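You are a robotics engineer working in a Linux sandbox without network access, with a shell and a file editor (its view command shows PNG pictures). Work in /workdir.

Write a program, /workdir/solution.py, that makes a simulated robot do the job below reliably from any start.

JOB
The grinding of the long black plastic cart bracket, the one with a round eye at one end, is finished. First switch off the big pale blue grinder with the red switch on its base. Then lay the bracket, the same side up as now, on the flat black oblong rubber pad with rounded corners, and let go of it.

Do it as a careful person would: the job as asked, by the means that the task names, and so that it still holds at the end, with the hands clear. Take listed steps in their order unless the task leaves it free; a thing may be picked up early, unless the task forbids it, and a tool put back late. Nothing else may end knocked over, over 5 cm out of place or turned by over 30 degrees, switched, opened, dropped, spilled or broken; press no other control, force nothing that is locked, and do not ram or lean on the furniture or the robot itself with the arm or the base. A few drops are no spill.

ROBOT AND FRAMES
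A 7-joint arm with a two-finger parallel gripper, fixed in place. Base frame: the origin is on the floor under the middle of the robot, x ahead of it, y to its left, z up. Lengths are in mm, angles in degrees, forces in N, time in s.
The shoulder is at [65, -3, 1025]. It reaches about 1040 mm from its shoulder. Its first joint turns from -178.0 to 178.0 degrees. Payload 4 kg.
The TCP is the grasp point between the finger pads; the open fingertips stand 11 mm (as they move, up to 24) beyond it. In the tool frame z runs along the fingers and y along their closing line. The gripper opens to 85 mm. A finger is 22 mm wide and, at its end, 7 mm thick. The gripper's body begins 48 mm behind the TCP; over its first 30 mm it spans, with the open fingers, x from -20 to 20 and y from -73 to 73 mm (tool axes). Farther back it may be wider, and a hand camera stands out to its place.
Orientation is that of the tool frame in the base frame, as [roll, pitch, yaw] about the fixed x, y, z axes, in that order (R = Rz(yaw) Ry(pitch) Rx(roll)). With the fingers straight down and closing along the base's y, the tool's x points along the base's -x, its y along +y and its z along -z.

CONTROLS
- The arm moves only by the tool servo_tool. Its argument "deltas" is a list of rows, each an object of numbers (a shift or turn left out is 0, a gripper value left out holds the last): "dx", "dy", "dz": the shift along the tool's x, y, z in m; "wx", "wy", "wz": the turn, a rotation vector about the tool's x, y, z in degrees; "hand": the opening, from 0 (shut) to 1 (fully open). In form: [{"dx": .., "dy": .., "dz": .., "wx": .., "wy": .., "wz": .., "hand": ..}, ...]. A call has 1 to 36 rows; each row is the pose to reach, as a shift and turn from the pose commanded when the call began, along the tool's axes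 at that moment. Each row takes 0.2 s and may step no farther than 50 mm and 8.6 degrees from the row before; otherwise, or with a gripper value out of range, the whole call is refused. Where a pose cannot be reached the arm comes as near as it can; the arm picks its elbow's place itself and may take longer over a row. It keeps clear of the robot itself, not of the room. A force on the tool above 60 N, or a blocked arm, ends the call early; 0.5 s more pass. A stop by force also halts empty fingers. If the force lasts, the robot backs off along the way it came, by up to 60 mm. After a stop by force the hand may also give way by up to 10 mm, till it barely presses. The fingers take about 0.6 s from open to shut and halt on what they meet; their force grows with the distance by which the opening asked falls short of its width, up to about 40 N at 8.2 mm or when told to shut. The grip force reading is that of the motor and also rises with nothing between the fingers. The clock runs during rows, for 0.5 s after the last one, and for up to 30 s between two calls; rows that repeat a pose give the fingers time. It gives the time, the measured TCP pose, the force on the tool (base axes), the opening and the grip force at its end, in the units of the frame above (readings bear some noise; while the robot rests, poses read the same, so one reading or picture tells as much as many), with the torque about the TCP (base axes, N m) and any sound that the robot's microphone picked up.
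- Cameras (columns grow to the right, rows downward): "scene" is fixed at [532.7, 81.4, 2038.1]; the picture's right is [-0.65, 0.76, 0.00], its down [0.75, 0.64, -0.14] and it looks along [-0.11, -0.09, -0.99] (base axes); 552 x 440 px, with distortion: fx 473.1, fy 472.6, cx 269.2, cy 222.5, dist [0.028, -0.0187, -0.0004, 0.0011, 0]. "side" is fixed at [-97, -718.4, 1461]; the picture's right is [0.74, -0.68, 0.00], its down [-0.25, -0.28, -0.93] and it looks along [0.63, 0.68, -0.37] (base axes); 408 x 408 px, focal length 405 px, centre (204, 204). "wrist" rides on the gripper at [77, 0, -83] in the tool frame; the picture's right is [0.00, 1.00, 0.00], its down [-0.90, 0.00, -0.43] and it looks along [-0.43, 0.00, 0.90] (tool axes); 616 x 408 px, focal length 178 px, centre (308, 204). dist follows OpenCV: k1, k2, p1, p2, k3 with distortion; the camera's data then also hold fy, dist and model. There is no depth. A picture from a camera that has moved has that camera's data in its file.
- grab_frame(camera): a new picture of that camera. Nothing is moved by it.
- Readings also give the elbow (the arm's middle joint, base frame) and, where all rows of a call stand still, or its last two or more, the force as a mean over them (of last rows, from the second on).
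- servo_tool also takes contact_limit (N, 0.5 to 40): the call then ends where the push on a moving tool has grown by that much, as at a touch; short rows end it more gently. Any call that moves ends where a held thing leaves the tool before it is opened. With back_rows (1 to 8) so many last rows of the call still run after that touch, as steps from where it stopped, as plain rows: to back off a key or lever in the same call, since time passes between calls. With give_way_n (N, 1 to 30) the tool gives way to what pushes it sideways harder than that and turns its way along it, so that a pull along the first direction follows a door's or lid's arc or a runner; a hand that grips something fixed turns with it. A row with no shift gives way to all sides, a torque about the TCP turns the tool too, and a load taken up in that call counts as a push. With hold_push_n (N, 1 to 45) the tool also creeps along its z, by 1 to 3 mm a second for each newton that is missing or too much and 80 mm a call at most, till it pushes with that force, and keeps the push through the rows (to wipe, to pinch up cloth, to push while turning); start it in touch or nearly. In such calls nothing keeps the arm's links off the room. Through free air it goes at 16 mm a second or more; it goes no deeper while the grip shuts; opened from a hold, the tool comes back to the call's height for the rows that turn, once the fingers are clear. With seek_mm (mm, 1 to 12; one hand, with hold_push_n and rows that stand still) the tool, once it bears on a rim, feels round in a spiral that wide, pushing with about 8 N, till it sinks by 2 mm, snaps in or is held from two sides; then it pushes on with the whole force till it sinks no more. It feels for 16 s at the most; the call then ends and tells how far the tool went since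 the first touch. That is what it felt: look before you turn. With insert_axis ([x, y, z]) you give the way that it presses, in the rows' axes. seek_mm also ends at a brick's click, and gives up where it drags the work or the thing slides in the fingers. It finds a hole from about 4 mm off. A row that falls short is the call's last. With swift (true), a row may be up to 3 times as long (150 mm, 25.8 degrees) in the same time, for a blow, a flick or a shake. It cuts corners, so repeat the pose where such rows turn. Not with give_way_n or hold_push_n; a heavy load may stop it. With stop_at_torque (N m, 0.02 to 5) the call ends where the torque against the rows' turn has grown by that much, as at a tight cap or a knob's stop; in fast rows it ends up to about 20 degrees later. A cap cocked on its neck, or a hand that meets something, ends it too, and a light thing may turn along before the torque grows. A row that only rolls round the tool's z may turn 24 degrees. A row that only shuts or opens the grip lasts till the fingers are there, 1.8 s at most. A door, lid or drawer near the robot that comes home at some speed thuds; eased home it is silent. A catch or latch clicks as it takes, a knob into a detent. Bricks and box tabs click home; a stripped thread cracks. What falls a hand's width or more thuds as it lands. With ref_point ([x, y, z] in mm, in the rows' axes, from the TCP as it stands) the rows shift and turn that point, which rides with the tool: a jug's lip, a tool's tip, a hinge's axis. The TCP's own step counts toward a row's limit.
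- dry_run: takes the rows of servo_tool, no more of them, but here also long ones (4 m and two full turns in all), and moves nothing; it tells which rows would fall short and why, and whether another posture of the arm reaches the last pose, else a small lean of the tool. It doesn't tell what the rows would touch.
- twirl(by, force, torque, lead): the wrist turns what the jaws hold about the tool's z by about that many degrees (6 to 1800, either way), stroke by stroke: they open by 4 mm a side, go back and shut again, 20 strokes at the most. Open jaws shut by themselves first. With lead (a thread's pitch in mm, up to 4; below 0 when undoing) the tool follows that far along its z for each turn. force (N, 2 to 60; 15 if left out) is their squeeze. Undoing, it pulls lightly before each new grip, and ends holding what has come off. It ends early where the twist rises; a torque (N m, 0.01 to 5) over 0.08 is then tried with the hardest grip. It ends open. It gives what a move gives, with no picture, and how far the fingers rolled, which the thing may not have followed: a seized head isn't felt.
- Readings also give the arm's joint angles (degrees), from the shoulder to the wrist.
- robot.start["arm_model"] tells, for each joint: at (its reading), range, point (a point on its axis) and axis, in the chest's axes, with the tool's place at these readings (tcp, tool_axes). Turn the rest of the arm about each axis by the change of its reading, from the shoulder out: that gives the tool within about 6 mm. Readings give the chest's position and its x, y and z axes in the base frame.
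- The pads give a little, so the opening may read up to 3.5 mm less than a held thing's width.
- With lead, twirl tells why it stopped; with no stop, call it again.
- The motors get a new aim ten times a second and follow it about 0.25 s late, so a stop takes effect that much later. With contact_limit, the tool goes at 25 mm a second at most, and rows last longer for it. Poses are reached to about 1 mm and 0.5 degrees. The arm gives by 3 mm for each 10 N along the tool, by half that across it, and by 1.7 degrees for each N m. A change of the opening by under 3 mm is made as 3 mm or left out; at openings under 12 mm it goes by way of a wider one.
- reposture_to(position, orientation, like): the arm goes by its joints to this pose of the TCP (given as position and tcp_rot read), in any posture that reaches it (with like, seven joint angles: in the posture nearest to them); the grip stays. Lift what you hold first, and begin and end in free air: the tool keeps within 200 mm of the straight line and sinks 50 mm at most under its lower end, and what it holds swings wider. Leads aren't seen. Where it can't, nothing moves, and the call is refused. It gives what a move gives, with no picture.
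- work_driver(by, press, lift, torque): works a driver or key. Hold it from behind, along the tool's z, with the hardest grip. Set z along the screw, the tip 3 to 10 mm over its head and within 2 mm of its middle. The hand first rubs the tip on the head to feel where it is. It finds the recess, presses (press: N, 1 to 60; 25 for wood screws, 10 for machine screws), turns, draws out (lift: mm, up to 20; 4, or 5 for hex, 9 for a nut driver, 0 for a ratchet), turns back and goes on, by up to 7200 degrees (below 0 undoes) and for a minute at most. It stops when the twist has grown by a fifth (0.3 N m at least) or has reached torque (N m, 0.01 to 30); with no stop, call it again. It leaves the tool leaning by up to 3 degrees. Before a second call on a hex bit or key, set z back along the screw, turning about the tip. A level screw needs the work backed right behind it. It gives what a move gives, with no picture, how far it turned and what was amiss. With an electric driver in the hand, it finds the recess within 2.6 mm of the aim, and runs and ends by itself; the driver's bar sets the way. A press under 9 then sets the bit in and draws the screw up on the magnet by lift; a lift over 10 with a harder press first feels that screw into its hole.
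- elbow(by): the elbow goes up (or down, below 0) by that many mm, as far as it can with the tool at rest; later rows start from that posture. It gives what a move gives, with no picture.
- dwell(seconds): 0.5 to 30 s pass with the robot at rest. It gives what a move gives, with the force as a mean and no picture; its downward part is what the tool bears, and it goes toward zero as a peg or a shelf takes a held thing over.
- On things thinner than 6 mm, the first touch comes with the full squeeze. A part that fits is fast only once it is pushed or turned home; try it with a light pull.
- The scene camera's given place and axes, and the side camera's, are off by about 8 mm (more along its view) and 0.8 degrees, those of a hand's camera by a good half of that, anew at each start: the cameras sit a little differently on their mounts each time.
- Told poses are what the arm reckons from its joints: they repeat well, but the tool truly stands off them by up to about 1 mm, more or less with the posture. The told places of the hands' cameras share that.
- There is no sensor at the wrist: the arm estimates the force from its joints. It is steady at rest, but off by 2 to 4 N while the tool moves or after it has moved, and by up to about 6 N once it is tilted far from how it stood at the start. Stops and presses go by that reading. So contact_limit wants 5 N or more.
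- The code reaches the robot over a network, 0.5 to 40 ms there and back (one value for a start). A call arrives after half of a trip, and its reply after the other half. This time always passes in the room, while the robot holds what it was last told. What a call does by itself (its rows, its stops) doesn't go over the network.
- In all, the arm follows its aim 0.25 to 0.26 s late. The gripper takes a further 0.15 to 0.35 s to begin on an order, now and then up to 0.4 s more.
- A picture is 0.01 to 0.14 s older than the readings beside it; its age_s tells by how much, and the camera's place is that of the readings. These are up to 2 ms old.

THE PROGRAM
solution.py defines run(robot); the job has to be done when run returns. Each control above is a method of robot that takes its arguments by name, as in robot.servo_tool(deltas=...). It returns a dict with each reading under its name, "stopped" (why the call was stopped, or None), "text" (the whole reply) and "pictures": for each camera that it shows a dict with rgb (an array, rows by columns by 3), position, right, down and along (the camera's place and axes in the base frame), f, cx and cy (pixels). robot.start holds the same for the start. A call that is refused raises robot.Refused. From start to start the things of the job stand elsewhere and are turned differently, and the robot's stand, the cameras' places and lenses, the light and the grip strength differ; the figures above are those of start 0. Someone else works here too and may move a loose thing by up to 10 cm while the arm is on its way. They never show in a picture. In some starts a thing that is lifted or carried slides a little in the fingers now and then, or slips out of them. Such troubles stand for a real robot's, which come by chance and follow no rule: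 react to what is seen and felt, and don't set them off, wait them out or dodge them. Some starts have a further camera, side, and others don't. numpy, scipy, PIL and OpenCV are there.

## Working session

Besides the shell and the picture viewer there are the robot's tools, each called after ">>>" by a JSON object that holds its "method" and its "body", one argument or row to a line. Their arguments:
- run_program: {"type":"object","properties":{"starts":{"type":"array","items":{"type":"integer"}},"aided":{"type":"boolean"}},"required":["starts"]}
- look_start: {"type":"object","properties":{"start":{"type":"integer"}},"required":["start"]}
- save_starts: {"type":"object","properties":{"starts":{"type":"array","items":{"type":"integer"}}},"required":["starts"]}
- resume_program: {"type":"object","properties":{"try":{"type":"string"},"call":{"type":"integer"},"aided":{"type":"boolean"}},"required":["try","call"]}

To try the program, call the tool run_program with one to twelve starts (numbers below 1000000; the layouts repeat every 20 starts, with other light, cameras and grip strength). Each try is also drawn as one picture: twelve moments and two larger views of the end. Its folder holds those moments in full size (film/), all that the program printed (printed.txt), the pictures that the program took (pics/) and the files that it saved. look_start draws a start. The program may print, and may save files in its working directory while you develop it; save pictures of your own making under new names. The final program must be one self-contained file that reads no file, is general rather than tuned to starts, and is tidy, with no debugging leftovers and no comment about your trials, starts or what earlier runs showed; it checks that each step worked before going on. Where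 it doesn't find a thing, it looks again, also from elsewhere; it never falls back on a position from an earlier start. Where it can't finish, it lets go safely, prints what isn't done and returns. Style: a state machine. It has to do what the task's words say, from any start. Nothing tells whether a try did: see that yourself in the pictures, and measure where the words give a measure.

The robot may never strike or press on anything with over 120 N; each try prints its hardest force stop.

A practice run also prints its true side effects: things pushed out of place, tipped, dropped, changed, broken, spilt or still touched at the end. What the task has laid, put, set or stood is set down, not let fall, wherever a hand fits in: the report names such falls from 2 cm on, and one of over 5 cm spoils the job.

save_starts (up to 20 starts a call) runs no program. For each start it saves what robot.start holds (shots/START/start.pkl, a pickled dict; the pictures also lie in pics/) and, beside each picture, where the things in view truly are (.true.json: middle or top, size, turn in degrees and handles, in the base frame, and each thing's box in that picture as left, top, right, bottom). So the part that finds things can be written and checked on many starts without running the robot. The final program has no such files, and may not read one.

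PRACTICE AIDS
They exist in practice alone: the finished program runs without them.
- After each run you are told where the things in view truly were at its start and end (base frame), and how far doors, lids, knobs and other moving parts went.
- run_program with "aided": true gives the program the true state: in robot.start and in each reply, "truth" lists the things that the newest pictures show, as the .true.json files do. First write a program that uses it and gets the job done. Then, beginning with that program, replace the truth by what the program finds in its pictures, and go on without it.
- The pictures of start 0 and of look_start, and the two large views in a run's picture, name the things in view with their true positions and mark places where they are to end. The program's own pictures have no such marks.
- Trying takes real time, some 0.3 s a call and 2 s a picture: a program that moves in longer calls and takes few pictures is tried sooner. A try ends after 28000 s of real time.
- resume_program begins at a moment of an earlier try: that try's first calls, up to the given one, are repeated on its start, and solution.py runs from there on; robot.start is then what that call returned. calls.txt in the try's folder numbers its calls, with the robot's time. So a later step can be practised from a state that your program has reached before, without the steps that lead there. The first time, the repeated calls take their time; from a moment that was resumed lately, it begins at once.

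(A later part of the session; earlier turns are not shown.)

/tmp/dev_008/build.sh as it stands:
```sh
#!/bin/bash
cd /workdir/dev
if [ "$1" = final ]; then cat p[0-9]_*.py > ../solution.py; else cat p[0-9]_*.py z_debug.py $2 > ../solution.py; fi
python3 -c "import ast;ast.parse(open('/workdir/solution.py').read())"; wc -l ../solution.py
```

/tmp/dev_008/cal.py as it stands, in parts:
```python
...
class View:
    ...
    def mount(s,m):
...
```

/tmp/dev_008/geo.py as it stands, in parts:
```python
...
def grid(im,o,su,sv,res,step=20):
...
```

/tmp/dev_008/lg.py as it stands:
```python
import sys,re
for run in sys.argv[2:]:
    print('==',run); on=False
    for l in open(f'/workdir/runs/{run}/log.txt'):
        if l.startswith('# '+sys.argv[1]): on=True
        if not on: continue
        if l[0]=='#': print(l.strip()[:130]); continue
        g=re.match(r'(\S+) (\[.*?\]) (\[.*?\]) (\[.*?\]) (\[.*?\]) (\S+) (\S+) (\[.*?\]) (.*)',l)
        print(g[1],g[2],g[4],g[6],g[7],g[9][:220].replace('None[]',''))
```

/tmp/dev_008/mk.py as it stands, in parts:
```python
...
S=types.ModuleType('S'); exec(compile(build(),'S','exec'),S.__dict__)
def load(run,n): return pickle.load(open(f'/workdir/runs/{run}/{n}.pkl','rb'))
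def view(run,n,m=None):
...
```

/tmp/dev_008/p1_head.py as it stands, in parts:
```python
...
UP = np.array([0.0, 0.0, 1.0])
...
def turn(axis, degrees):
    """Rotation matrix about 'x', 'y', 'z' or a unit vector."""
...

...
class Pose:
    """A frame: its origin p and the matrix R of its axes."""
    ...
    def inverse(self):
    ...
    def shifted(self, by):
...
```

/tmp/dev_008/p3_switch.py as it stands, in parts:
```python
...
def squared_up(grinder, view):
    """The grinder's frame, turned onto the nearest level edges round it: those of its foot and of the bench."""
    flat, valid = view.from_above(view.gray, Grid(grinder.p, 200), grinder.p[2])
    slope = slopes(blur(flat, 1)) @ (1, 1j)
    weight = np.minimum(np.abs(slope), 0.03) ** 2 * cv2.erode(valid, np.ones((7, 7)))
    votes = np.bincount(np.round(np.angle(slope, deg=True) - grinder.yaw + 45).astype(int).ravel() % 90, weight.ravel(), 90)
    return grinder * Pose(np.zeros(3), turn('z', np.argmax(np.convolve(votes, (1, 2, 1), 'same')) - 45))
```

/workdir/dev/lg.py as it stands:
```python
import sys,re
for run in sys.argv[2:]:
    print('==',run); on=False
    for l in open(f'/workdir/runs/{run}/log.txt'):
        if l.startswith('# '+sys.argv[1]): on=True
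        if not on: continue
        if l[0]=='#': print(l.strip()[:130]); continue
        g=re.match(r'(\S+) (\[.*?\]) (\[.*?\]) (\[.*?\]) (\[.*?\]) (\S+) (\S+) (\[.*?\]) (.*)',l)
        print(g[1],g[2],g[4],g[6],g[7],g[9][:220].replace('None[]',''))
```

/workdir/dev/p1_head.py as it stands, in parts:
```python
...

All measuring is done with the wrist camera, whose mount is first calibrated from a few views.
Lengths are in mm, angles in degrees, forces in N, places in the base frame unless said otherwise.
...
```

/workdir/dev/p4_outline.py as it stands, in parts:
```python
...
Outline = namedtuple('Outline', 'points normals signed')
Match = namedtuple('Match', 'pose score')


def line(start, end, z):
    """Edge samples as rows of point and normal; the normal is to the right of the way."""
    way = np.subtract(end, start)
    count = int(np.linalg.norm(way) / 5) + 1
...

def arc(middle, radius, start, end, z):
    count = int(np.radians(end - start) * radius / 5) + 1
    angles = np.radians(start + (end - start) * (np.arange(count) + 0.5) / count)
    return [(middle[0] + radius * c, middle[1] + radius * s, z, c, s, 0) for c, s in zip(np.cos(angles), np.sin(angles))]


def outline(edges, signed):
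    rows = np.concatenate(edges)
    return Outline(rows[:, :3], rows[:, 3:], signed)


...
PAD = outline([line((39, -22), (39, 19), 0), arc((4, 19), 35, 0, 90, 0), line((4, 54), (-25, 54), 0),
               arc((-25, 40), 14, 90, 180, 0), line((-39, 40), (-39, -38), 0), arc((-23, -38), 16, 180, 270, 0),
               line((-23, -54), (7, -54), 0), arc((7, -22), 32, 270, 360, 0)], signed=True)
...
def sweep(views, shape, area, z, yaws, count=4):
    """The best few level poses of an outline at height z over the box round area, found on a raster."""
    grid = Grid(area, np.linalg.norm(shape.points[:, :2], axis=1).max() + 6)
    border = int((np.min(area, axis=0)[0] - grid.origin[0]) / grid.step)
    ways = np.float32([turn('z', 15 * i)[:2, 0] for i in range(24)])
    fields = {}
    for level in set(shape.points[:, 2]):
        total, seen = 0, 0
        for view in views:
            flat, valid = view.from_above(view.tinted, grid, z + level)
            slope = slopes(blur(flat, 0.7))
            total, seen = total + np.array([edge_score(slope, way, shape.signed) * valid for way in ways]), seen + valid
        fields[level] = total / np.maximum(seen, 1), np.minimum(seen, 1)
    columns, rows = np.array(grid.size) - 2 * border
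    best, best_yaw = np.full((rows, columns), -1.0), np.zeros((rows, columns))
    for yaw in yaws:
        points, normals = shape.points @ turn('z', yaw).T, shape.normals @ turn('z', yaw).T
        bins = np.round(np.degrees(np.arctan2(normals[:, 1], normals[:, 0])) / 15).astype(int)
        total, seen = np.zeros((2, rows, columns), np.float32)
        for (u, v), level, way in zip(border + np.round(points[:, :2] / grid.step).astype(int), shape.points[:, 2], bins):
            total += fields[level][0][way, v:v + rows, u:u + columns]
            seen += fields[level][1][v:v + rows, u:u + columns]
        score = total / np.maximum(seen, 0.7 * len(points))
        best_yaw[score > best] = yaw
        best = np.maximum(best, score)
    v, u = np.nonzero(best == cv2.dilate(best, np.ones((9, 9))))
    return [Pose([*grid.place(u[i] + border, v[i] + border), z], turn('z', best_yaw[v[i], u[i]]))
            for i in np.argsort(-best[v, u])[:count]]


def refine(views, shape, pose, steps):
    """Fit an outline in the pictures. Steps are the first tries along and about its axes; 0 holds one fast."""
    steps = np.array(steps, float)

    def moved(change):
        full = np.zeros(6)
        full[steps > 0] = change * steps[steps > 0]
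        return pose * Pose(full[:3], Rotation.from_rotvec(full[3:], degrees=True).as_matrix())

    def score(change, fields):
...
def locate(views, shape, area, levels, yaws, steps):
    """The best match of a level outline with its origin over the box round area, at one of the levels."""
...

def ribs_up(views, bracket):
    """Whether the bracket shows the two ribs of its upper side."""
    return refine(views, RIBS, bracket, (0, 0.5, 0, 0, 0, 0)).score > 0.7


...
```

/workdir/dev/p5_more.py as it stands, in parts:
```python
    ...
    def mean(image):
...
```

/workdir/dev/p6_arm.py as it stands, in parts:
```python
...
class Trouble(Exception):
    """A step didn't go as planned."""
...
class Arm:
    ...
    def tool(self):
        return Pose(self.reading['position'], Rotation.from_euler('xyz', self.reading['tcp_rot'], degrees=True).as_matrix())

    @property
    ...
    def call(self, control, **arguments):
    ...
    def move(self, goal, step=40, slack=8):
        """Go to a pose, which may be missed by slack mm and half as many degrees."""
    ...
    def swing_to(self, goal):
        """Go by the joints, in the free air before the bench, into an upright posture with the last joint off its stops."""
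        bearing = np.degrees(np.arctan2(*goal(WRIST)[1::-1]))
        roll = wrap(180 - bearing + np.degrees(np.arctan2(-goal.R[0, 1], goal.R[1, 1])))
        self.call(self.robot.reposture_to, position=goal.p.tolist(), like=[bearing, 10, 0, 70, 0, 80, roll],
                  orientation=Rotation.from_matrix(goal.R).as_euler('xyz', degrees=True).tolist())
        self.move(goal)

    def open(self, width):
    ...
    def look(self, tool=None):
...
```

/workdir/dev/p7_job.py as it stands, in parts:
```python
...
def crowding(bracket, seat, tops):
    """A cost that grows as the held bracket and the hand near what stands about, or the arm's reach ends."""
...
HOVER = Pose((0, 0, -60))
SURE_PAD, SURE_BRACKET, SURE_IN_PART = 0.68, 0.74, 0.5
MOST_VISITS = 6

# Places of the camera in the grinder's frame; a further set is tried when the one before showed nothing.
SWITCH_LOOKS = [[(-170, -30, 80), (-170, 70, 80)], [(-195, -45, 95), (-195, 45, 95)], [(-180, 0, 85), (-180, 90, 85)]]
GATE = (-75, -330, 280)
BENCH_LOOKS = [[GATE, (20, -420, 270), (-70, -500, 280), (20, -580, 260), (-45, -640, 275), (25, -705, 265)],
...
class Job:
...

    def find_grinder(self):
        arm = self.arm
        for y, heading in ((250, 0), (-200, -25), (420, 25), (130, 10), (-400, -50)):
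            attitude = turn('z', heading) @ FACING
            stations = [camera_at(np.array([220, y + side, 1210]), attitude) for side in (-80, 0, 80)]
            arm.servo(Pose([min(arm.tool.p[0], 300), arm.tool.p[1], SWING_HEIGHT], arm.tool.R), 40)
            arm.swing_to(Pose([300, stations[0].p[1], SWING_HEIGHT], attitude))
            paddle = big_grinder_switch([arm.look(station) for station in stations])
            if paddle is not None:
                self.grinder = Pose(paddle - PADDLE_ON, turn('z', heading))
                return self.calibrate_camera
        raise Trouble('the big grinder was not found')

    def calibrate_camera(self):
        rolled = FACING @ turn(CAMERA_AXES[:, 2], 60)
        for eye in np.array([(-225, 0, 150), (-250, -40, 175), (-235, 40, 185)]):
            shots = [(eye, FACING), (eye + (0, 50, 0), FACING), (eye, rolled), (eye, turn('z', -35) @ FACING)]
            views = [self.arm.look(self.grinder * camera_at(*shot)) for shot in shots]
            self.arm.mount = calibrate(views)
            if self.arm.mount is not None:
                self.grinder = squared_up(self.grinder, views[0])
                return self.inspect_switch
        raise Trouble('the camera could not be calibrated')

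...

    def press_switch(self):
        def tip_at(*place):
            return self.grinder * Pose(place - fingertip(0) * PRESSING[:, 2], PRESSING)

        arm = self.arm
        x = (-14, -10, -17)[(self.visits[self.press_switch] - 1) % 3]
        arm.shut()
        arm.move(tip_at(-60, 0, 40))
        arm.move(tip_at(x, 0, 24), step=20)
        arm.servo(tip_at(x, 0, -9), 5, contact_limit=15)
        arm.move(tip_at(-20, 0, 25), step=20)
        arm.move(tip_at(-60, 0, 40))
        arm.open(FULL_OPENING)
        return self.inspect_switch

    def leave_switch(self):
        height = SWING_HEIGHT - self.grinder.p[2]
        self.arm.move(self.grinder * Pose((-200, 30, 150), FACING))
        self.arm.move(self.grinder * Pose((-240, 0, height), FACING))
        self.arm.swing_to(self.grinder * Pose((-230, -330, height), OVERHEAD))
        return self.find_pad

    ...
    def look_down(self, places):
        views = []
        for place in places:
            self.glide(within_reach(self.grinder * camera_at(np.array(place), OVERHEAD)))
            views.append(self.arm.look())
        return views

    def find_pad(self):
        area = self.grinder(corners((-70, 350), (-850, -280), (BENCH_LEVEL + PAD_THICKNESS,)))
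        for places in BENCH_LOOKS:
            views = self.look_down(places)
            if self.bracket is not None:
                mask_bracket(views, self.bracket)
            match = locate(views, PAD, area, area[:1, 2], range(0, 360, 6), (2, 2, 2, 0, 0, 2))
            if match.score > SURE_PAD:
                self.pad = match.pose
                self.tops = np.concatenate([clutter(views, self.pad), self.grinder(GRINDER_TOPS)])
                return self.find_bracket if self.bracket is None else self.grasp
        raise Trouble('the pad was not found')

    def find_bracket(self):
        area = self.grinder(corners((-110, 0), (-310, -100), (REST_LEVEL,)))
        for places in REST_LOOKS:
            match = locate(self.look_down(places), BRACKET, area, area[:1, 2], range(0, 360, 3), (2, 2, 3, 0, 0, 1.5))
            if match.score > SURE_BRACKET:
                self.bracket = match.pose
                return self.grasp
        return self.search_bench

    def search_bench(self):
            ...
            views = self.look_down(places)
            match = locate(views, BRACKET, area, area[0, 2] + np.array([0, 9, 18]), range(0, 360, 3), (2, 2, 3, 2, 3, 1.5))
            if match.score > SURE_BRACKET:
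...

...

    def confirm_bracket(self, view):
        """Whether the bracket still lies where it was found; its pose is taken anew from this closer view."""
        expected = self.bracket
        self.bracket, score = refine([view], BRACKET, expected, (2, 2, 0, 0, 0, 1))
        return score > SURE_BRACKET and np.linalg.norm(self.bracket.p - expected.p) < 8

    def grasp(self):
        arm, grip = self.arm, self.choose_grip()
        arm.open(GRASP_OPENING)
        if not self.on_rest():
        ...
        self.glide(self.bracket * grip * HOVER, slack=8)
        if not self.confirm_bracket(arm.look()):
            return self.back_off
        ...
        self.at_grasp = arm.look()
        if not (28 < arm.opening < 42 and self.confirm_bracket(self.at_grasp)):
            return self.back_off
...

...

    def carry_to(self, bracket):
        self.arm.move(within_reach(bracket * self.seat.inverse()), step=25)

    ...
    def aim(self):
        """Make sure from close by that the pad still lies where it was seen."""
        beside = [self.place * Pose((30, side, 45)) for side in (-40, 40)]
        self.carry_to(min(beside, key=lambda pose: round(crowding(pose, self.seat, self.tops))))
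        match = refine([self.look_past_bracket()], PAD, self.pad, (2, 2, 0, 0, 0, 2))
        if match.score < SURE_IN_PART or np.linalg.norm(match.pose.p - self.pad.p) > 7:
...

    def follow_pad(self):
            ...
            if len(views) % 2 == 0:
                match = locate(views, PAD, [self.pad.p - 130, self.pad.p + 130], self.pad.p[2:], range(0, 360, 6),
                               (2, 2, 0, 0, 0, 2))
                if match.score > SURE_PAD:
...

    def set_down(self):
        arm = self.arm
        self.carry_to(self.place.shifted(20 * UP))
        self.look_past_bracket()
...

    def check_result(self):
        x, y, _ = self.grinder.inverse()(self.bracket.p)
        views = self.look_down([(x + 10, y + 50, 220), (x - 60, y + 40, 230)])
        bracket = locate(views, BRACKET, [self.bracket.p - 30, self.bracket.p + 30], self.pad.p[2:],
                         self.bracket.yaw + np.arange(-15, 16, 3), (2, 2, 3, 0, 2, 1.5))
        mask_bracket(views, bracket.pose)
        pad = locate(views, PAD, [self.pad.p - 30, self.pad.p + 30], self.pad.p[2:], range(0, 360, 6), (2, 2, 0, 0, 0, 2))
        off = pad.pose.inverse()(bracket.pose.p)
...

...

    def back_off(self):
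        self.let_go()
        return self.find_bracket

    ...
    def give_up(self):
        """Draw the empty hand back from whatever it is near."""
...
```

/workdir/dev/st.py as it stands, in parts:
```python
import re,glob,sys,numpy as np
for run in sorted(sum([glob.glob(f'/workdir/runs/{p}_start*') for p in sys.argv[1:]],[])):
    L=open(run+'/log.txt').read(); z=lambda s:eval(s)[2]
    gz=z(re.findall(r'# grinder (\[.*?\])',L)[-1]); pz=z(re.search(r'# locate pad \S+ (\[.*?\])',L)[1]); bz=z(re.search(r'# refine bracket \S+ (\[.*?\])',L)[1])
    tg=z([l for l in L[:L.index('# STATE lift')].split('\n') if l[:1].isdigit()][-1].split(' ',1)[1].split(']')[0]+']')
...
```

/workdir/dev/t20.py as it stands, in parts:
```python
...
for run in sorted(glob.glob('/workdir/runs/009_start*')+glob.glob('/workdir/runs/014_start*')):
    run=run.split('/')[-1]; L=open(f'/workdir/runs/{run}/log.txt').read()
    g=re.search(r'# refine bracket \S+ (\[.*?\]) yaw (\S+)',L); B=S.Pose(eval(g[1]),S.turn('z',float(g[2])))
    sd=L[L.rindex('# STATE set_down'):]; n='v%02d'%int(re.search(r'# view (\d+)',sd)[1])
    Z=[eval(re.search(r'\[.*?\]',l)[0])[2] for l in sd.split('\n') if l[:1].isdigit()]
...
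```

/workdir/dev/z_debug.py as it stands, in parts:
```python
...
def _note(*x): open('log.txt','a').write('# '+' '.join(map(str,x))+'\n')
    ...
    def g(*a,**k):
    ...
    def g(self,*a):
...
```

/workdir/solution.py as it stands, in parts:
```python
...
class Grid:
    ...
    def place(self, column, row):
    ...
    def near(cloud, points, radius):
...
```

```bash
cd /workdir/dev; python3 - <<'E'
def sub(f,a,b):
    s=open(f).read(); assert s.count(a)==1,(f,a,s.count(a)); open(f,'w').write(s.replace(a,b))
sub('p3_switch.py','''    votes = np.bincount(np.round(np.angle(slope, deg=True) - grinder.yaw + 45).astype(int).ravel() % 90, weight.ravel(), 90)
''','''    bins = np.round(np.angle(slope, deg=True) - grinder.yaw + 45).astype(int) % 90
    votes = np.bincount(bins.ravel(), weight.ravel(), 90)
''')
f='p4_outline.py'
sub(f,'''    return [(middle[0] + radius * c, middle[1] + radius * s, z, c, s, 0) for c, s in zip(np.cos(angles), np.sin(angles))]
''','''    normals = np.column_stack([np.cos(angles), np.sin(angles)])
    return [(*(middle + radius * normal), z, *normal, 0) for normal in normals]
''')
sub(f,'''        for (u, v), level, way in zip(border + np.round(points[:, :2] / grid.step).astype(int), shape.points[:, 2], bins):
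''','''        cells = border + np.round(points[:, :2] / grid.step).astype(int)
        for (u, v), level, way in zip(cells, shape.points[:, 2], bins):
''')
sub(f,'''Match = namedtuple('Match', 'pose score')
''','''Match = namedtuple('Match', 'pose score')

# The first steps of a fit along and about a thing's axes; 0 holds that one fast.
IN_PLANE, LEVEL = (2, 2, 0, 0, 0, 1.5), (2, 2, 2.5, 0, 0, 1.5)
PITCHED, ANY_WAY = (2, 2, 3, 0, 2, 1.5), (2, 2, 3, 2, 3, 1.5)
''')
sub(f,'''"""Fit an outline in the pictures. Steps are the first tries along and about its axes; 0 holds one fast."""''','''"""Fit an outline in the pictures, beginning at a pose."""''')
sub(f,'''def ribs_up(''','''def locate_pad(views, near, reach):
    """The best match of the pad within reach of a place, at that place's level."""
    return locate(views, PAD, [near - reach, near + reach], near[2:], range(0, 360, 6), IN_PLANE)


def ribs_up(''')
sub(f,'''def outline(edges, signed):
''','''def outline(edges, signed):
    """Edge samples joined into a shape; a signed one is brighter inside than outside."""
''')
sub(f,'''def arc(middle, radius, start, end, z):
''','''def arc(middle, radius, start, end, z):
    """Edge samples of an arc, with the normals outward."""
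''')
f='p6_arm.py'
sub(f,'''        return Pose(self.reading['position'], Rotation.from_euler('xyz', self.reading['tcp_rot'], degrees=True).as_matrix())
''','''        attitude = Rotation.from_euler('xyz', self.reading['tcp_rot'], degrees=True)
        return Pose(self.reading['position'], attitude.as_matrix())
''')
sub(f,'"""Go by the joints, in the free air before the bench, into an upright posture with the last joint off its stops."""','"""Go by the joints, through free air, into an upright posture with the last joint off its stops."""')
f='p7_job.py'
sub(f,"range(0, 360, 6), (2, 2, 2, 0, 0, 2))","range(0, 360, 6), LEVEL)")
sub(f,"range(0, 360, 3), (2, 2, 3, 0, 0, 1.5))","range(0, 360, 3), LEVEL)")
sub(f,"range(0, 360, 3), (2, 2, 3, 2, 3, 1.5))","range(0, 360, 3), ANY_WAY)")
sub(f,"expected, (2, 2, 0, 0, 0, 1))","expected, IN_PLANE)")
sub(f,"PAD, self.pad, (2, 2, 0, 0, 0, 2))","PAD, self.pad, IN_PLANE)")
sub(f,'''locate(views, PAD, [self.pad.p - 130, self.pad.p + 130], self.pad.p[2:], range(0, 360, 6),
                               (2, 2, 0, 0, 0, 2))''','locate_pad(views, self.pad.p, 130)')
sub(f,"(2, 2, 3, 0, 2, 1.5))","PITCHED)")
sub(f,"locate(views, PAD, [self.pad.p - 30, self.pad.p + 30], self.pad.p[2:], range(0, 360, 6), (2, 2, 0, 0, 0, 2))","locate_pad(views, self.pad.p, 30)")
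sub(f,'''    def find_grinder(self):
''','''    def find_grinder(self):
        """Look at the bench from three stations side by side, and from further such rows till the switch shows."""
''')
sub(f,'''    def calibrate_camera(self):
''','''    def calibrate_camera(self):
        """Measure how the wrist camera sits on its mount."""
''')
sub(f,'''    def press_switch(self):
''','''    def press_switch(self):
        """Push the paddle down with the shut fingertips, at another spot on each new try."""
''')
sub(f,'''    def leave_switch(self):
''','''    def leave_switch(self):
        """Draw back from the grinder and turn the camera down at the bench."""
''')
sub(f,'''    def find_pad(self):
''','''    def find_pad(self):
        """Find the pad on the bench, and map what stands round it."""
''')
sub(f,'''    def find_bracket(self):
''','''    def find_bracket(self):
        """Look for the bracket on the grinder's tool rest."""
''')
sub(f,'''    def grasp(self):
''','''    def grasp(self):
        """Take the bracket; it is looked at just before, and again between the shut fingers."""
''')
sub(f,'''    def set_down(self):
''','''    def set_down(self):
        """Lower the bracket, levelled for any slide in the fingers, and let go only on a touch at the pad's height."""
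''')
sub(f,'''    def check_result(self):
''','''    def check_result(self):
        """See that the bracket lies flat and face up on the pad."""
''')
sub(f,'''    def back_off(self):
''','''    def back_off(self):
        """After a missed or lost grip, clear the hand and look for the bracket anew."""
''')
sub('p1_head.py','''All measuring is done''','''The job is a state machine (class Job). When all goes well it runs through these states:
    find_grinder, calibrate_camera, inspect_switch, press_switch, inspect_switch, leave_switch,
    find_pad, find_bracket, grasp, lift, aim, set_down, check_result.
A failed check leads to search_bench, follow_pad, back_off, put_aside or give_up.

All measuring is done''')
E
./build.sh final; awk 'length>120{print FILENAME":"FNR": "length}' p[0-9]_*.py
python3 - <<'E'
import ast,re
s=open('/workdir/solution.py').read(); t=ast.parse(s)
names=[n.name for n in ast.walk(t) if isinstance(n,(ast.FunctionDef,ast.ClassDef))]+[x.id for n in t.body if isinstance(n,ast.Assign) for g in n.targets for x in ast.walk(g) if isinstance(x,ast.Name)]+[a.asname or a.name for n in t.body if isinstance(n,(ast.Import,ast.ImportFrom)) for a in n.names]
print('used once:',[n for n in names if len(re.findall(r'\b'+n+r'\b',s))<2])
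E
cat > f_inj.py <<'E'


# ---- injected faults (dev only), chosen by the pad's place
_FAULT=[None]
def _hook(name):
    def deco(g):
        f=getattr(Job,name)
        def h(self): return g(self,f,_FAULT[0])
        h.__name__=name; setattr(Job,name,h)
    return deco
def _loosen(arm,w): arm.call(arm.robot.servo_tool,deltas=[{'hand':w/85}]*4)
def _spent(): _FAULT[0]=('none',)
@_hook('find_pad')
def _(self,f,k):
    r=f(self)
    if k is None:
        q=self.grinder.inverse()(self.pad.p)[:2]
        k=_FAULT[0]=FAULTS[min(FAULTS,key=lambda k:np.linalg.norm(q-k))]; _note('FAULT',k)
        if k[0]=='pad': self.pad=self.pad.shifted(np.array([*k[1],0.]))
    return r
@_hook('lift')
def _(self,f,k):
    arm=self.arm
    if k[0]=='restdrop':
        _spent(); arm.move(arm.tool.shifted(10*UP),step=5); _loosen(arm,50); arm.move(arm.tool.shifted(35*UP)); _loosen(arm,0)
    if k[0]=='trouble_rest':
        _spent(); arm.move(arm.tool.shifted(14*UP),step=5); raise Trouble('injected')
    return f(self)
@_hook('aim')
def _(self,f,k):
    arm=self.arm
    if k[0]=='drop':
        _spent(); self.carry_to(self.place*Pose(k[1],turn('z',k[2]))); _loosen(arm,50); arm.move(arm.tool.shifted(40*UP)); _loosen(arm,0)
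    if k[0]=='trouble': _spent(); raise Trouble('injected')
    return f(self)
@_hook('set_down')
def _(self,f,k):
    if k[0]=='late':
        _spent(); d=np.array([*k[1],0.]); self.place=self.place.shifted(d); self.pad=self.pad.shifted(d*k[2])
    return f(self)
E
cat > f1.py <<'E'
FAULTS={(16,-597):('restdrop',),(5,-546):('trouble',),(-12,-647):('late',(85,15),1),(19,-621):('late',(0,33),0),(-22,-559):('trouble_rest',)}
E
cat f_inj.py f1.py > /tmp/f.py; ./build.sh "" /tmp/f.py
```

```text
994 ../solution.py
used once: ['__call__', '__mul__']
1083 ../solution.py
```

>>> {"method": "run_program", "body": {
  "starts": [1,12,0,7,19]
}}

```text
start 1: the program ran to its end; ended at 121 s after 94 calls; force stops 0; side effects: none; picture: runs/015_start1/film.png
truly, at the start (base frame, mm): big grinder switch middle [523.0, 275.0, 952.0], turned to 25.0 degrees (shut -25.0, open 25.0); cracked cart bracket middle [475.0, 71.0, 1053.0], turned -90.0 degrees; rubber pad middle [539.0, -322.0, 908.0], turned 110.0 degrees; big grinder right eye shield middle [611.0, 70.0, 1199.0], turned to 160.0 degrees (shut -48.0, open 160.0); coarse grinding wheel middle [620.0, 70.0, 1062.0], turned to 128839.4 degrees (shut 0.0, open 360.0); big grinder left eye shield middle [513.0, 520.0, 1145.0], turned to -48.0 degrees (shut -48.0, open 160.0); backing pad middle [535.0, 28.0, 912.0], turned -90.0 degrees
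truly, at the end (base frame, mm): big grinder switch middle [523.0, 275.0, 942.0], turned to -24.9 degrees (shut -25.0, open 25.0); cracked cart bracket middle [540.0, -327.0, 935.0], turned -91.0 degrees; rubber pad middle [539.0, -322.0, 908.0], turned 110.0 degrees; drill bit middle [506.0, -170.0, 902.0], turned 6.0 degrees; drill bit middle [504.0, -164.0, 902.0], turned 6.0 degrees; drill bit middle [503.0, -157.0, 902.0], turned 6.0 degrees; drill bit middle [502.0, -150.0, 902.0], turned 6.0 degrees; drill bit middle [501.0, -144.0, 902.0], turned 6.0 degrees; drill bit middle [500.0, -137.0, 902.0], turned 6.0 degrees; drill bit middle [498.0, -131.0, 902.0], turned 6.0 degrees; hex nut middle [611.0, -152.0, 909.0], turned 17.0 degrees; shallow tin middle [620.0, -144.0, 915.0], turned -90.0 degrees; washer middle [632.0, -142.0, 905.0], turned -149.0 degrees; hex nut middle [636.0, -129.0, 909.0], turned -165.0 degrees; steel shim middle [685.0, -270.0, 901.0], turned -66.0 degrees; tin can middle [699.0, -374.0, 967.0], turned -90.0 degrees
truly, parts that move: big grinder switch turns from -25 (shut) to 25 (open) degrees: 25 at the start, -24.9 to 25 on the way, -24.9 at the end; big grinder right eye shield turns from -48 (shut) to 160 (open) degrees: 160 at the start, 160 to 160 on the way, 160 at the end; coarse grinding wheel turns from 0 (shut) to 360 (open) degrees: 128839 at the start, 128839 to 1.07372e+06 on the way, 1.07372e+06 at the end; big grinder left eye shield turns from -48 (shut) to 160 (open) degrees: -48 at the start, -48 to -48 on the way, -48 at the end; fine grinding wheel turns from 0 (shut) to 360 (open) degrees: 259389 at the start, 259389 to 1.07372e+06 on the way, 1.07372e+06 at the end; small grinder right eye shield turns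 from -48 (shut) to 160 (open) degrees: 160 at the start, 160 to 160 on the way, 160 at the end; small grinding wheel turns from 0 (shut) to 360 (open) degrees: 0 at the start, 0 to 0 on the way, 0 at the end
lift: the bracket slipped out of the fingers
Done.

start 12: the program ran to its end; ended at 162 s after 125 calls; force stops 0; side effects: none; picture: runs/015_start12/film.png
truly, at the start (base frame, mm): big grinder switch middle [573.0, 225.0, 952.0], turned to 25.0 degrees (shut -25.0, open 25.0); cracked cart bracket middle [525.0, 21.0, 1053.0], turned -90.0 degrees; rubber pad middle [578.0, -321.0, 908.0], turned -49.0 degrees; big grinder right eye shield middle [661.0, 20.0, 1199.0], turned to 160.0 degrees (shut -48.0, open 160.0); coarse grinding wheel middle [670.0, 20.0, 1062.0], turned to 128631.5 degrees (shut 0.0, open 360.0); backing pad middle [585.0, -22.0, 912.0], turned -90.0 degrees; drill bit middle [548.0, -181.0, 902.0], turned 6.0 degrees; drill bit middle [550.0, -187.0, 902.0], turned 6.0 degrees; drill bit middle [551.0, -194.0, 902.0], turned 6.0 degrees; drill bit middle [552.0, -201.0, 902.0], turned 6.0 degrees; drill bit middle [553.0, -207.0, 902.0], turned 6.0 degrees; drill bit middle [554.0, -214.0, 902.0], turned 6.0 degrees; drill bit middle [556.0, -220.0, 902.0], turned 6.0 degrees
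truly, at the end (base frame, mm): big grinder switch middle [573.0, 225.0, 942.0], turned to -24.9 degrees (shut -25.0, open 25.0); cracked cart bracket middle [578.0, -327.0, 935.0], turned -90.0 degrees; rubber pad middle [578.0, -321.0, 908.0], turned -49.0 degrees; drill bit middle [556.0, -220.0, 902.0], turned 6.0 degrees; drill bit middle [554.0, -214.0, 902.0], turned 6.0 degrees; drill bit middle [553.0, -207.0, 902.0], turned 6.0 degrees; drill bit middle [552.0, -201.0, 902.0], turned 6.0 degrees; drill bit middle [551.0, -194.0, 902.0], turned 6.0 degrees; drill bit middle [550.0, -187.0, 902.0], turned 6.0 degrees; drill bit middle [548.0, -181.0, 902.0], turned 6.0 degrees; shallow tin middle [670.0, -194.0, 915.0], turned -90.0 degrees; washer middle [682.0, -192.0, 905.0], turned -149.0 degrees; hex nut middle [686.0, -179.0, 909.0], turned -165.0 degrees; steel shim middle [735.0, -320.0, 901.0], turned -66.0 degrees; brass cap middle [724.0, -139.0, 904.0], turned -90.0 degrees; backing pad middle [585.0, -22.0, 912.0], turned -90.0 degrees
truly, parts that move: big grinder switch turns from -25 (shut) to 25 (open) degrees: 25 at the start, -24.9 to 25 on the way, -24.9 at the end; big grinder right eye shield turns from -48 (shut) to 160 (open) degrees: 160 at the start, 160 to 160 on the way, 160 at the end; coarse grinding wheel turns from 0 (shut) to 360 (open) degrees: 128632 at the start, 128632 to 1.09779e+06 on the way, 1.09779e+06 at the end; big grinder left eye shield turns from -48 (shut) to 160 (open) degrees: -48 at the start, -48 to -48 on the way, -48 at the end; fine grinding wheel turns from 0 (shut) to 360 (open) degrees: 295554 at the start, 295554 to 1.09779e+06 on the way, 1.09779e+06 at the end; small grinder right eye shield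 turns from -48 (shut) to 160 (open) degrees: 160 at the start, 160 to 160 on the way, 160 at the end; small grinding wheel turns from 0 (shut) to 360 (open) degrees: 0 at the start, 0 to 0 on the way, 0 at the end
aim: injected
Done.

start 0: the program ran to its end; ended at 118 s after 93 calls; force stops 0; side effects: none; picture: runs/015_start0/film.png
truly, at the start (base frame, mm): big grinder switch middle [623.0, 275.0, 952.0], turned to 25.0 degrees (shut -25.0, open 25.0); cracked cart bracket middle [575.0, 71.0, 1053.0], turned -90.0 degrees; rubber pad middle [611.0, -372.0, 908.0], turned -86.0 degrees; big grinder left eye shield middle [613.0, 520.0, 1145.0], turned to -48.0 degrees (shut -48.0, open 160.0)
truly, at the end (base frame, mm): big grinder switch middle [623.0, 275.0, 942.0], turned to -24.9 degrees (shut -25.0, open 25.0); cracked cart bracket middle [609.0, -377.0, 935.0], turned -89.0 degrees; rubber pad middle [611.0, -372.0, 908.0], turned -86.0 degrees; drill bit middle [606.0, -170.0, 902.0], turned 6.0 degrees; drill bit middle [604.0, -164.0, 902.0], turned 6.0 degrees; drill bit middle [603.0, -157.0, 902.0], turned 6.0 degrees; drill bit middle [602.0, -150.0, 902.0], turned 6.0 degrees; drill bit middle [601.0, -144.0, 902.0], turned 6.0 degrees; drill bit middle [600.0, -137.0, 902.0], turned 6.0 degrees; drill bit middle [598.0, -131.0, 902.0], turned 6.0 degrees; hex nut middle [711.0, -152.0, 909.0], turned 17.0 degrees; tin can middle [799.0, -374.0, 967.0], turned -90.0 degrees; welding rod stub middle [794.0, -375.0, 941.0], turned -81.0 degrees; shallow tin middle [720.0, -144.0, 915.0], turned -90.0 degrees; welding rod stub middle [798.0, -374.0, 939.0], turned -89.0 degrees; wide tape roll middle [711.0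, -520.0, 946.0], turned -96.0 degrees
truly, parts that move: big grinder switch turns from -25 (shut) to 25 (open) degrees: 25 at the start, -24.9 to 25 on the way, -24.9 at the end; big grinder left eye shield turns from -48 (shut) to 160 (open) degrees: -48 at the start, -48 to -48 on the way, -48 at the end; big grinder right eye shield turns from -48 (shut) to 160 (open) degrees: 160 at the start, 160 to 160 on the way, 160 at the end; coarse grinding wheel turns from 0 (shut) to 360 (open) degrees: 227794 at the start, 227794 to 1.14094e+06 on the way, 1.14094e+06 at the end; fine grinding wheel turns from 0 (shut) to 360 (open) degrees: 357902 at the start, 357902 to 1.13395e+06 on the way, 1.13395e+06 at the end; small grinder right eye shield turns from -48 (shut) to 160 (open) degrees: 160 at the start, 160 to 160 on the way, 160 at the end; small grinding wheel turns from 0 (shut) to 360 (open) degrees: 0 at the start, 0 to 0 on the way, 0 at the end
Done.

start 7: the program ran to its end; ended at 176 s after 133 calls; force stops 0; side effects: none; picture: runs/015_start7/film.png
truly, at the start (base frame, mm): big grinder switch middle [623.0, 225.0, 952.0], turned to 25.0 degrees (shut -25.0, open 25.0); cracked cart bracket middle [575.0, 21.0, 1053.0], turned -90.0 degrees; rubber pad middle [642.0, -396.0, 908.0], turned 65.0 degrees; big grinder right eye shield middle [711.0, 20.0, 1199.0], turned to 160.0 degrees (shut -48.0, open 160.0); drill bit middle [598.0, -181.0, 902.0], turned 6.0 degrees; drill bit middle [600.0, -187.0, 902.0], turned 6.0 degrees; drill bit middle [601.0, -194.0, 902.0], turned 6.0 degrees; drill bit middle [602.0, -200.0, 902.0], turned 6.0 degrees; drill bit middle [603.0, -207.0, 902.0], turned 6.0 degrees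; drill bit middle [604.0, -214.0, 902.0], turned 6.0 degrees; drill bit middle [606.0, -220.0, 902.0], turned 6.0 degrees
truly, at the end (base frame, mm): big grinder switch middle [623.0, 225.0, 942.0], turned to -24.9 degrees (shut -25.0, open 25.0); cracked cart bracket middle [641.0, -402.0, 935.0], turned -100.0 degrees; rubber pad middle [642.0, -396.0, 908.0], turned 65.0 degrees; drill bit middle [606.0, -220.0, 902.0], turned 6.0 degrees; drill bit middle [604.0, -214.0, 902.0], turned 6.0 degrees; drill bit middle [603.0, -207.0, 902.0], turned 6.0 degrees; drill bit middle [602.0, -200.0, 902.0], turned 6.0 degrees; drill bit middle [601.0, -194.0, 902.0], turned 6.0 degrees; drill bit middle [600.0, -187.0, 902.0], turned 6.0 degrees; drill bit middle [598.0, -181.0, 902.0], turned 6.0 degrees; hex nut middle [711.0, -202.0, 909.0], turned 17.0 degrees; shallow tin middle [720.0, -194.0, 915.0], turned -90.0 degrees; tin can middle [799.0, -424.0, 967.0], turned -90.0 degrees; welding rod stub middle [794.0, -425.0, 941.0], turned -81.0 degrees; steel shim middle [786.0, -320.0, 901.0], turned -66.0 degrees; washer middle [732.0, -191.0, 905.0], turned -149.0 degrees
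truly, parts that move: big grinder switch turns from -25 (shut) to 25 (open) degrees: 25 at the start, -24.9 to 25 on the way, -24.9 at the end; big grinder right eye shield turns from -48 (shut) to 160 (open) degrees: 160 at the start, 160 to 160 on the way, 160 at the end; big grinder left eye shield turns from -48 (shut) to 160 (open) degrees: -48 at the start, -48 to -48 on the way, -48 at the end; coarse grinding wheel turns from 0 (shut) to 360 (open) degrees: 475095 at the start, 475095 to 1.31686e+06 on the way, 1.31686e+06 at the end; fine grinding wheel turns from 0 (shut) to 360 (open) degrees: 517478 at the start, 517478 to 1.31686e+06 on the way, 1.31686e+06 at the end; small grinder right eye shield turns from -48 (shut) to 160 (open) degrees: 160 at the start, 160 to 160 on the way, 160 at the end; small grinding wheel turns from 0 (shut) to 360 (open) degrees: 0 at the start, 0 to 0 on the way, 0 at the end
Done.

start 19: the program ran to its end; ended at 133 s after 94 calls; force stops 0; side effects: none; picture: runs/015_start19/film.png
truly, at the start (base frame, mm): big grinder switch middle [573.0, 225.0, 952.0], turned to 25.0 degrees (shut -25.0, open 25.0); cracked cart bracket middle [525.0, 21.0, 1053.0], turned -90.0 degrees; rubber pad middle [551.0, -334.0, 908.0], turned -180.0 degrees; big grinder right eye shield middle [661.0, 20.0, 1199.0], turned to 160.0 degrees (shut -48.0, open 160.0); drill bit middle [548.0, -181.0, 902.0], turned 6.0 degrees; drill bit middle [550.0, -187.0, 902.0], turned 6.0 degrees; drill bit middle [551.0, -194.0, 902.0], turned 6.0 degrees; drill bit middle [552.0, -200.0, 902.0], turned 6.0 degrees; drill bit middle [553.0, -207.0, 902.0], turned 6.0 degrees; drill bit middle [554.0, -214.0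, 902.0], turned 6.0 degrees; drill bit middle [556.0, -220.0, 902.0], turned 6.0 degrees; coarse grinding wheel middle [670.0, 20.0, 1062.0], turned to 128423.6 degrees (shut 0.0, open 360.0); backing pad middle [585.0, -21.0, 912.0], turned -90.0 degrees
truly, at the end (base frame, mm): big grinder switch middle [573.0, 225.0, 942.0], turned to -24.9 degrees (shut -25.0, open 25.0); cracked cart bracket middle [550.0, -338.0, 935.0], turned -90.0 degrees; rubber pad middle [551.0, -334.0, 908.0], turned 180.0 degrees; drill bit middle [556.0, -220.0, 902.0], turned 6.0 degrees; drill bit middle [554.0, -214.0, 902.0], turned 6.0 degrees; drill bit middle [553.0, -207.0, 902.0], turned 6.0 degrees; drill bit middle [552.0, -200.0, 902.0], turned 6.0 degrees; drill bit middle [551.0, -194.0, 902.0], turned 6.0 degrees; drill bit middle [550.0, -187.0, 902.0], turned 6.0 degrees; drill bit middle [548.0, -181.0, 902.0], turned 6.0 degrees; hex nut middle [661.0, -202.0, 909.0], turned 17.0 degrees; shallow tin middle [670.0, -194.0, 915.0], turned -90.0 degrees; washer middle [682.0, -191.0, 905.0], turned -149.0 degrees; hex nut middle [686.0, -179.0, 909.0], turned -165.0 degrees; steel shim middle [736.0, -320.0, 901.0], turned -66.0 degrees; backing pad middle [585.0, -21.0, 912.0], turned -90.0 degrees
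truly, parts that move: big grinder switch turns from -25 (shut) to 25 (open) degrees: 25 at the start, -24.9 to 25 on the way, -24.9 at the end; big grinder right eye shield turns from -48 (shut) to 160 (open) degrees: 160 at the start, 160 to 160 on the way, 160 at the end; coarse grinding wheel turns from 0 (shut) to 360 (open) degrees: 128424 at the start, 128424 to 1.34051e+06 on the way, 1.34051e+06 at the end; big grinder left eye shield turns from -48 (shut) to 160 (open) degrees: -48 at the start, -48 to -48 on the way, -48 at the end; fine grinding wheel turns from 0 (shut) to 360 (open) degrees: 504805 at the start, 504805 to 1.34051e+06 on the way, 1.34051e+06 at the end; small grinder right eye shield turns from -48 (shut) to 160 (open) degrees: 160 at the start, 160 to 160 on the way, 160 at the end; small grinding wheel turns from 0 (shut) to 360 (open) degrees: 0 at the start, 0 to 0 on the way, 0 at the end
lift: injected
Done.
```

```bash
cd /workdir/dev; python3 sm.py 015 | sed 's/f_grinder calibrate inspect//; s/press inspect//; s/leave f_pad//' | cut -d'|' -f1; python3 lg.py "STATE set_down" 015_start0 | grep -v "^# view" | cut -c1-110 | head -18
```

```text
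015_start0  [135]  [312]  p.83 f_bracket b.90 grasp b.90 b.88 lift aim s.93/0.1 p.94 y0 c0.0 set_down s.80/1.2 follow_pa s.91/0.2 s.87/0.3 p.68 s.89/0.3 s.89/0.4 p.69 aim s.93/0.1 p.92 y0 c0.0 set_down s.93/0.0 check_res b.94 p.82 
015_start1  [155]  [316]  p.95 f_bracket b.92 grasp b.91 b.90 back_off f_bracket b.90 grasp b.90 b.91 lift aim s.92/0.1 p.96 y0 c0.0 set_down s.93/0.0 check_res b.93 p.95 
015_start12  [153]  [325]  p.85 f_bracket b.91 grasp b.89 b.84 lift put_aside f_bracket b.54 b.65 search_be b.91 o.89 f_pad p.79 grasp b.91 b.89 lift aim s.99/0.2 p.82 y0 c0.0 set_down s.99/0.1 check_res b.91 p.84 
015_start19  [158]  [320]  p.85 f_bracket b.91 grasp b.90 b.80 put_aside f_bracket b.92 grasp b.91 b.86 lift aim s.93/0.0 p.77 y0 c0.0 set_down s.92/0.1 check_res b.91 p.77 
015_start7  [157]  [342]  p.95 f_bracket b.92 grasp b.93 b.86 lift aim s.90/0.1 p.96 y-10 c0.0 set_down s.90/0.1 check_res b.94 p.96 f_bracket b.63 b.63 search_be b.89 o.90 f_pad p.96 grasp b.90 b.90 lift aim s.98/0.1 p.96 y-10 c0.0 set_down s.97/0.1 check_res b.91 p.96 
== 015_start0
# STATE set_down
86.7 [693.6, -340.0, 965.2] [-2.1, 0.5, -0.9] 35.9 40.2 
# seat_in_hand 0.80 [-0.6, -0.1, 0.8] yaw -0.1 tilt 1.2
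88.2 [693.8, -337.3, 954.7] [-1.1, -0.4, -0.2] 35.9 39.3 
91.8 [693.3, -337.9, 934.0] [0.2, 0.3, 2.5] 35.9 39.5 stopped in row 15: the force on the tool changed by as m
93.4 [693.2, -337.9, 934.0] [0.3, 0.1, 3.0] 35.9 39.1 stopped in row 5: the force on the tool changed by as mu
94.5 [692.3, -337.4, 988.3] [-1.2, -0.7, -1.7] 35.9 39.1 
# STATE follow_pad
96.0 [698.9, -278.0, 1075.4] [-1.2, -1.0, -1.7] 35.9 39.2 
# seat_in_hand 0.91 [0.0, -0.0, -0.1] yaw -0.1 tilt 0.2
97.6 [643.6, -278.2, 1075.8] [-0.5, -0.6, -1.0] 35.9 40.0 
# seat_in_hand 0.87 [-0.2, -0.1, 0.2] yaw -0.3 tilt 0.3
# locate pad 0.68 [608.4, -371.1, 913.2] yaw -88.7 tilt 0.0
99.8 [693.6, -208.4, 1075.3] [-1.1, -0.1, -0.9] 35.9 39.2 
# seat_in_hand 0.89 [-0.2, -0.0, 0.2] yaw -0.2 tilt 0.3
101.9 [622.6, -337.5, 1075.5] [-0.9, -0.4, -1.2] 35.9 39.5 
# seat_in_hand 0.89 [-0.2, -0.1, 0.4] yaw -0.3 tilt 0.4
```

```bash
cd /workdir/dev; python3 - <<'E'
def sub(f,a,b):
    s=open(f).read(); assert s.count(a)==1,(f,a,s.count(a)); open(f,'w').write(s.replace(a,b))
f='p7_job.py'
sub(f,"SURE_PAD, SURE_BRACKET, SURE_IN_PART = 0.68, 0.74, 0.5\nMOST_VISITS = 6\n","MOST_VISITS = 6\n\n# The least scores at which a match counts.\nSURE_BRACKET, SURE_GRIP, SURE_PAD, SURE_IN_PART = 0.74, 0.66, 0.65, 0.5\n")
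sub(f,"def confirm_bracket(self, view):","def confirm_bracket(self, view, least):")
sub(f,"return score > SURE_BRACKET and np","return score > least and np")
sub(f,"self.confirm_bracket(arm.look())","self.confirm_bracket(arm.look(), SURE_BRACKET)")
sub(f,"self.confirm_bracket(self.at_grasp)","self.confirm_bracket(self.at_grasp, SURE_GRIP)")
sub(f,'''        views = []
        for along, side in ((60, -50), (60, 50), (130, 0), (0, 70)):
            self.carry_to(self.place * Pose((along, side, 130)))
''','''        views = []
        for spot in self.freest_first([(60, -50, 130), (60, 50, 130), (130, 0, 130), (0, 70, 130)]):
            self.carry_to(spot)
''')
sub(f,'''        beside = [self.place * Pose((30, side, 45)) for side in (-40, 40)]
        self.carry_to(min(beside, key=lambda pose: round(crowding(pose, self.seat, self.tops))))
''','''        self.carry_to(self.freest_first([(30, -40, 45), (30, 40, 45)])[0])
''')
sub(f,'''    def carry_to(self, bracket):
''','''    def freest_first(self, shifts):
        """Poses of the bracket at shifts from its place, with the crowded ones last."""
        return sorted((self.place * Pose(shift) for shift in shifts),
                      key=lambda pose: round(crowding(pose, self.seat, self.tops)))

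    def carry_to(self, bracket):
''')
E
cat > t22.py <<'E'
from mk import *
import re
out=[]
for run in sorted(sum([glob.glob(f'/workdir/runs/{p}_start*') for p in ('008','009','014','015')],[])):
    run=run.split('/')[-1]; L=open(f'/workdir/runs/{run}/log.txt').read(); L=L[L.rindex('# STATE check_result'):]
    V=[view(run,'v%02d'%int(n),load(run,'v%02d'%int(n))['m']) for n in re.findall(r'# view (\d+)',L)]
    g=re.search(r'# locate bracket \S+ (\[.*?\]) yaw (\S+) tilt (\S+)',L); B=S.Pose(eval(g[1]),S.turn('z',float(g[2])))
    p=re.search(r'# locate pad \S+ (\[.*?\])',L)
    out.append((S.refine(V,S.RIBS,B,(0,.5,0,0,0,0)).score,float(g[3]),B.p[2]-eval(p[1])[2],np.hypot(*(B.p-eval(p[1]))[:2])))
out=np.array(out); print('ribs, tilt, dz, dxy: min',out.min(0),'max',out.max(0),'mean',out.mean(0))
E
python3 t22.py; sed -n '/def check_result/,/---- after/p' p7_job.py
```

```text
ribs, tilt, dz, dxy: min [ 0.83  0.   -0.1   1.75] max [ 0.96  1.    4.4  15.27] mean [0.9  0.43 2.31 6.29]
    def check_result(self):
        """See that the bracket lies flat and face up on the pad."""
        x, y, _ = self.grinder.inverse()(self.bracket.p)
        views = self.look_down([(x + 10, y + 50, 220), (x - 60, y + 40, 230)])
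        bracket = locate(views, BRACKET, [self.bracket.p - 30, self.bracket.p + 30], self.pad.p[2:],
                         self.bracket.yaw + np.arange(-15, 16, 3), PITCHED)
        mask_bracket(views, bracket.pose)
        pad = locate_pad(views, self.pad.p, 30)
        off = pad.pose.inverse()(bracket.pose.p)
        self.laid = (bracket.score > SURE_BRACKET and pad.score > SURE_IN_PART and np.hypot(*off[:2]) < 28
                     and abs(off[2]) < 6 and bracket.pose.tilt < 6)
        return None if self.laid else self.find_bracket

    # ---- after a trouble
```

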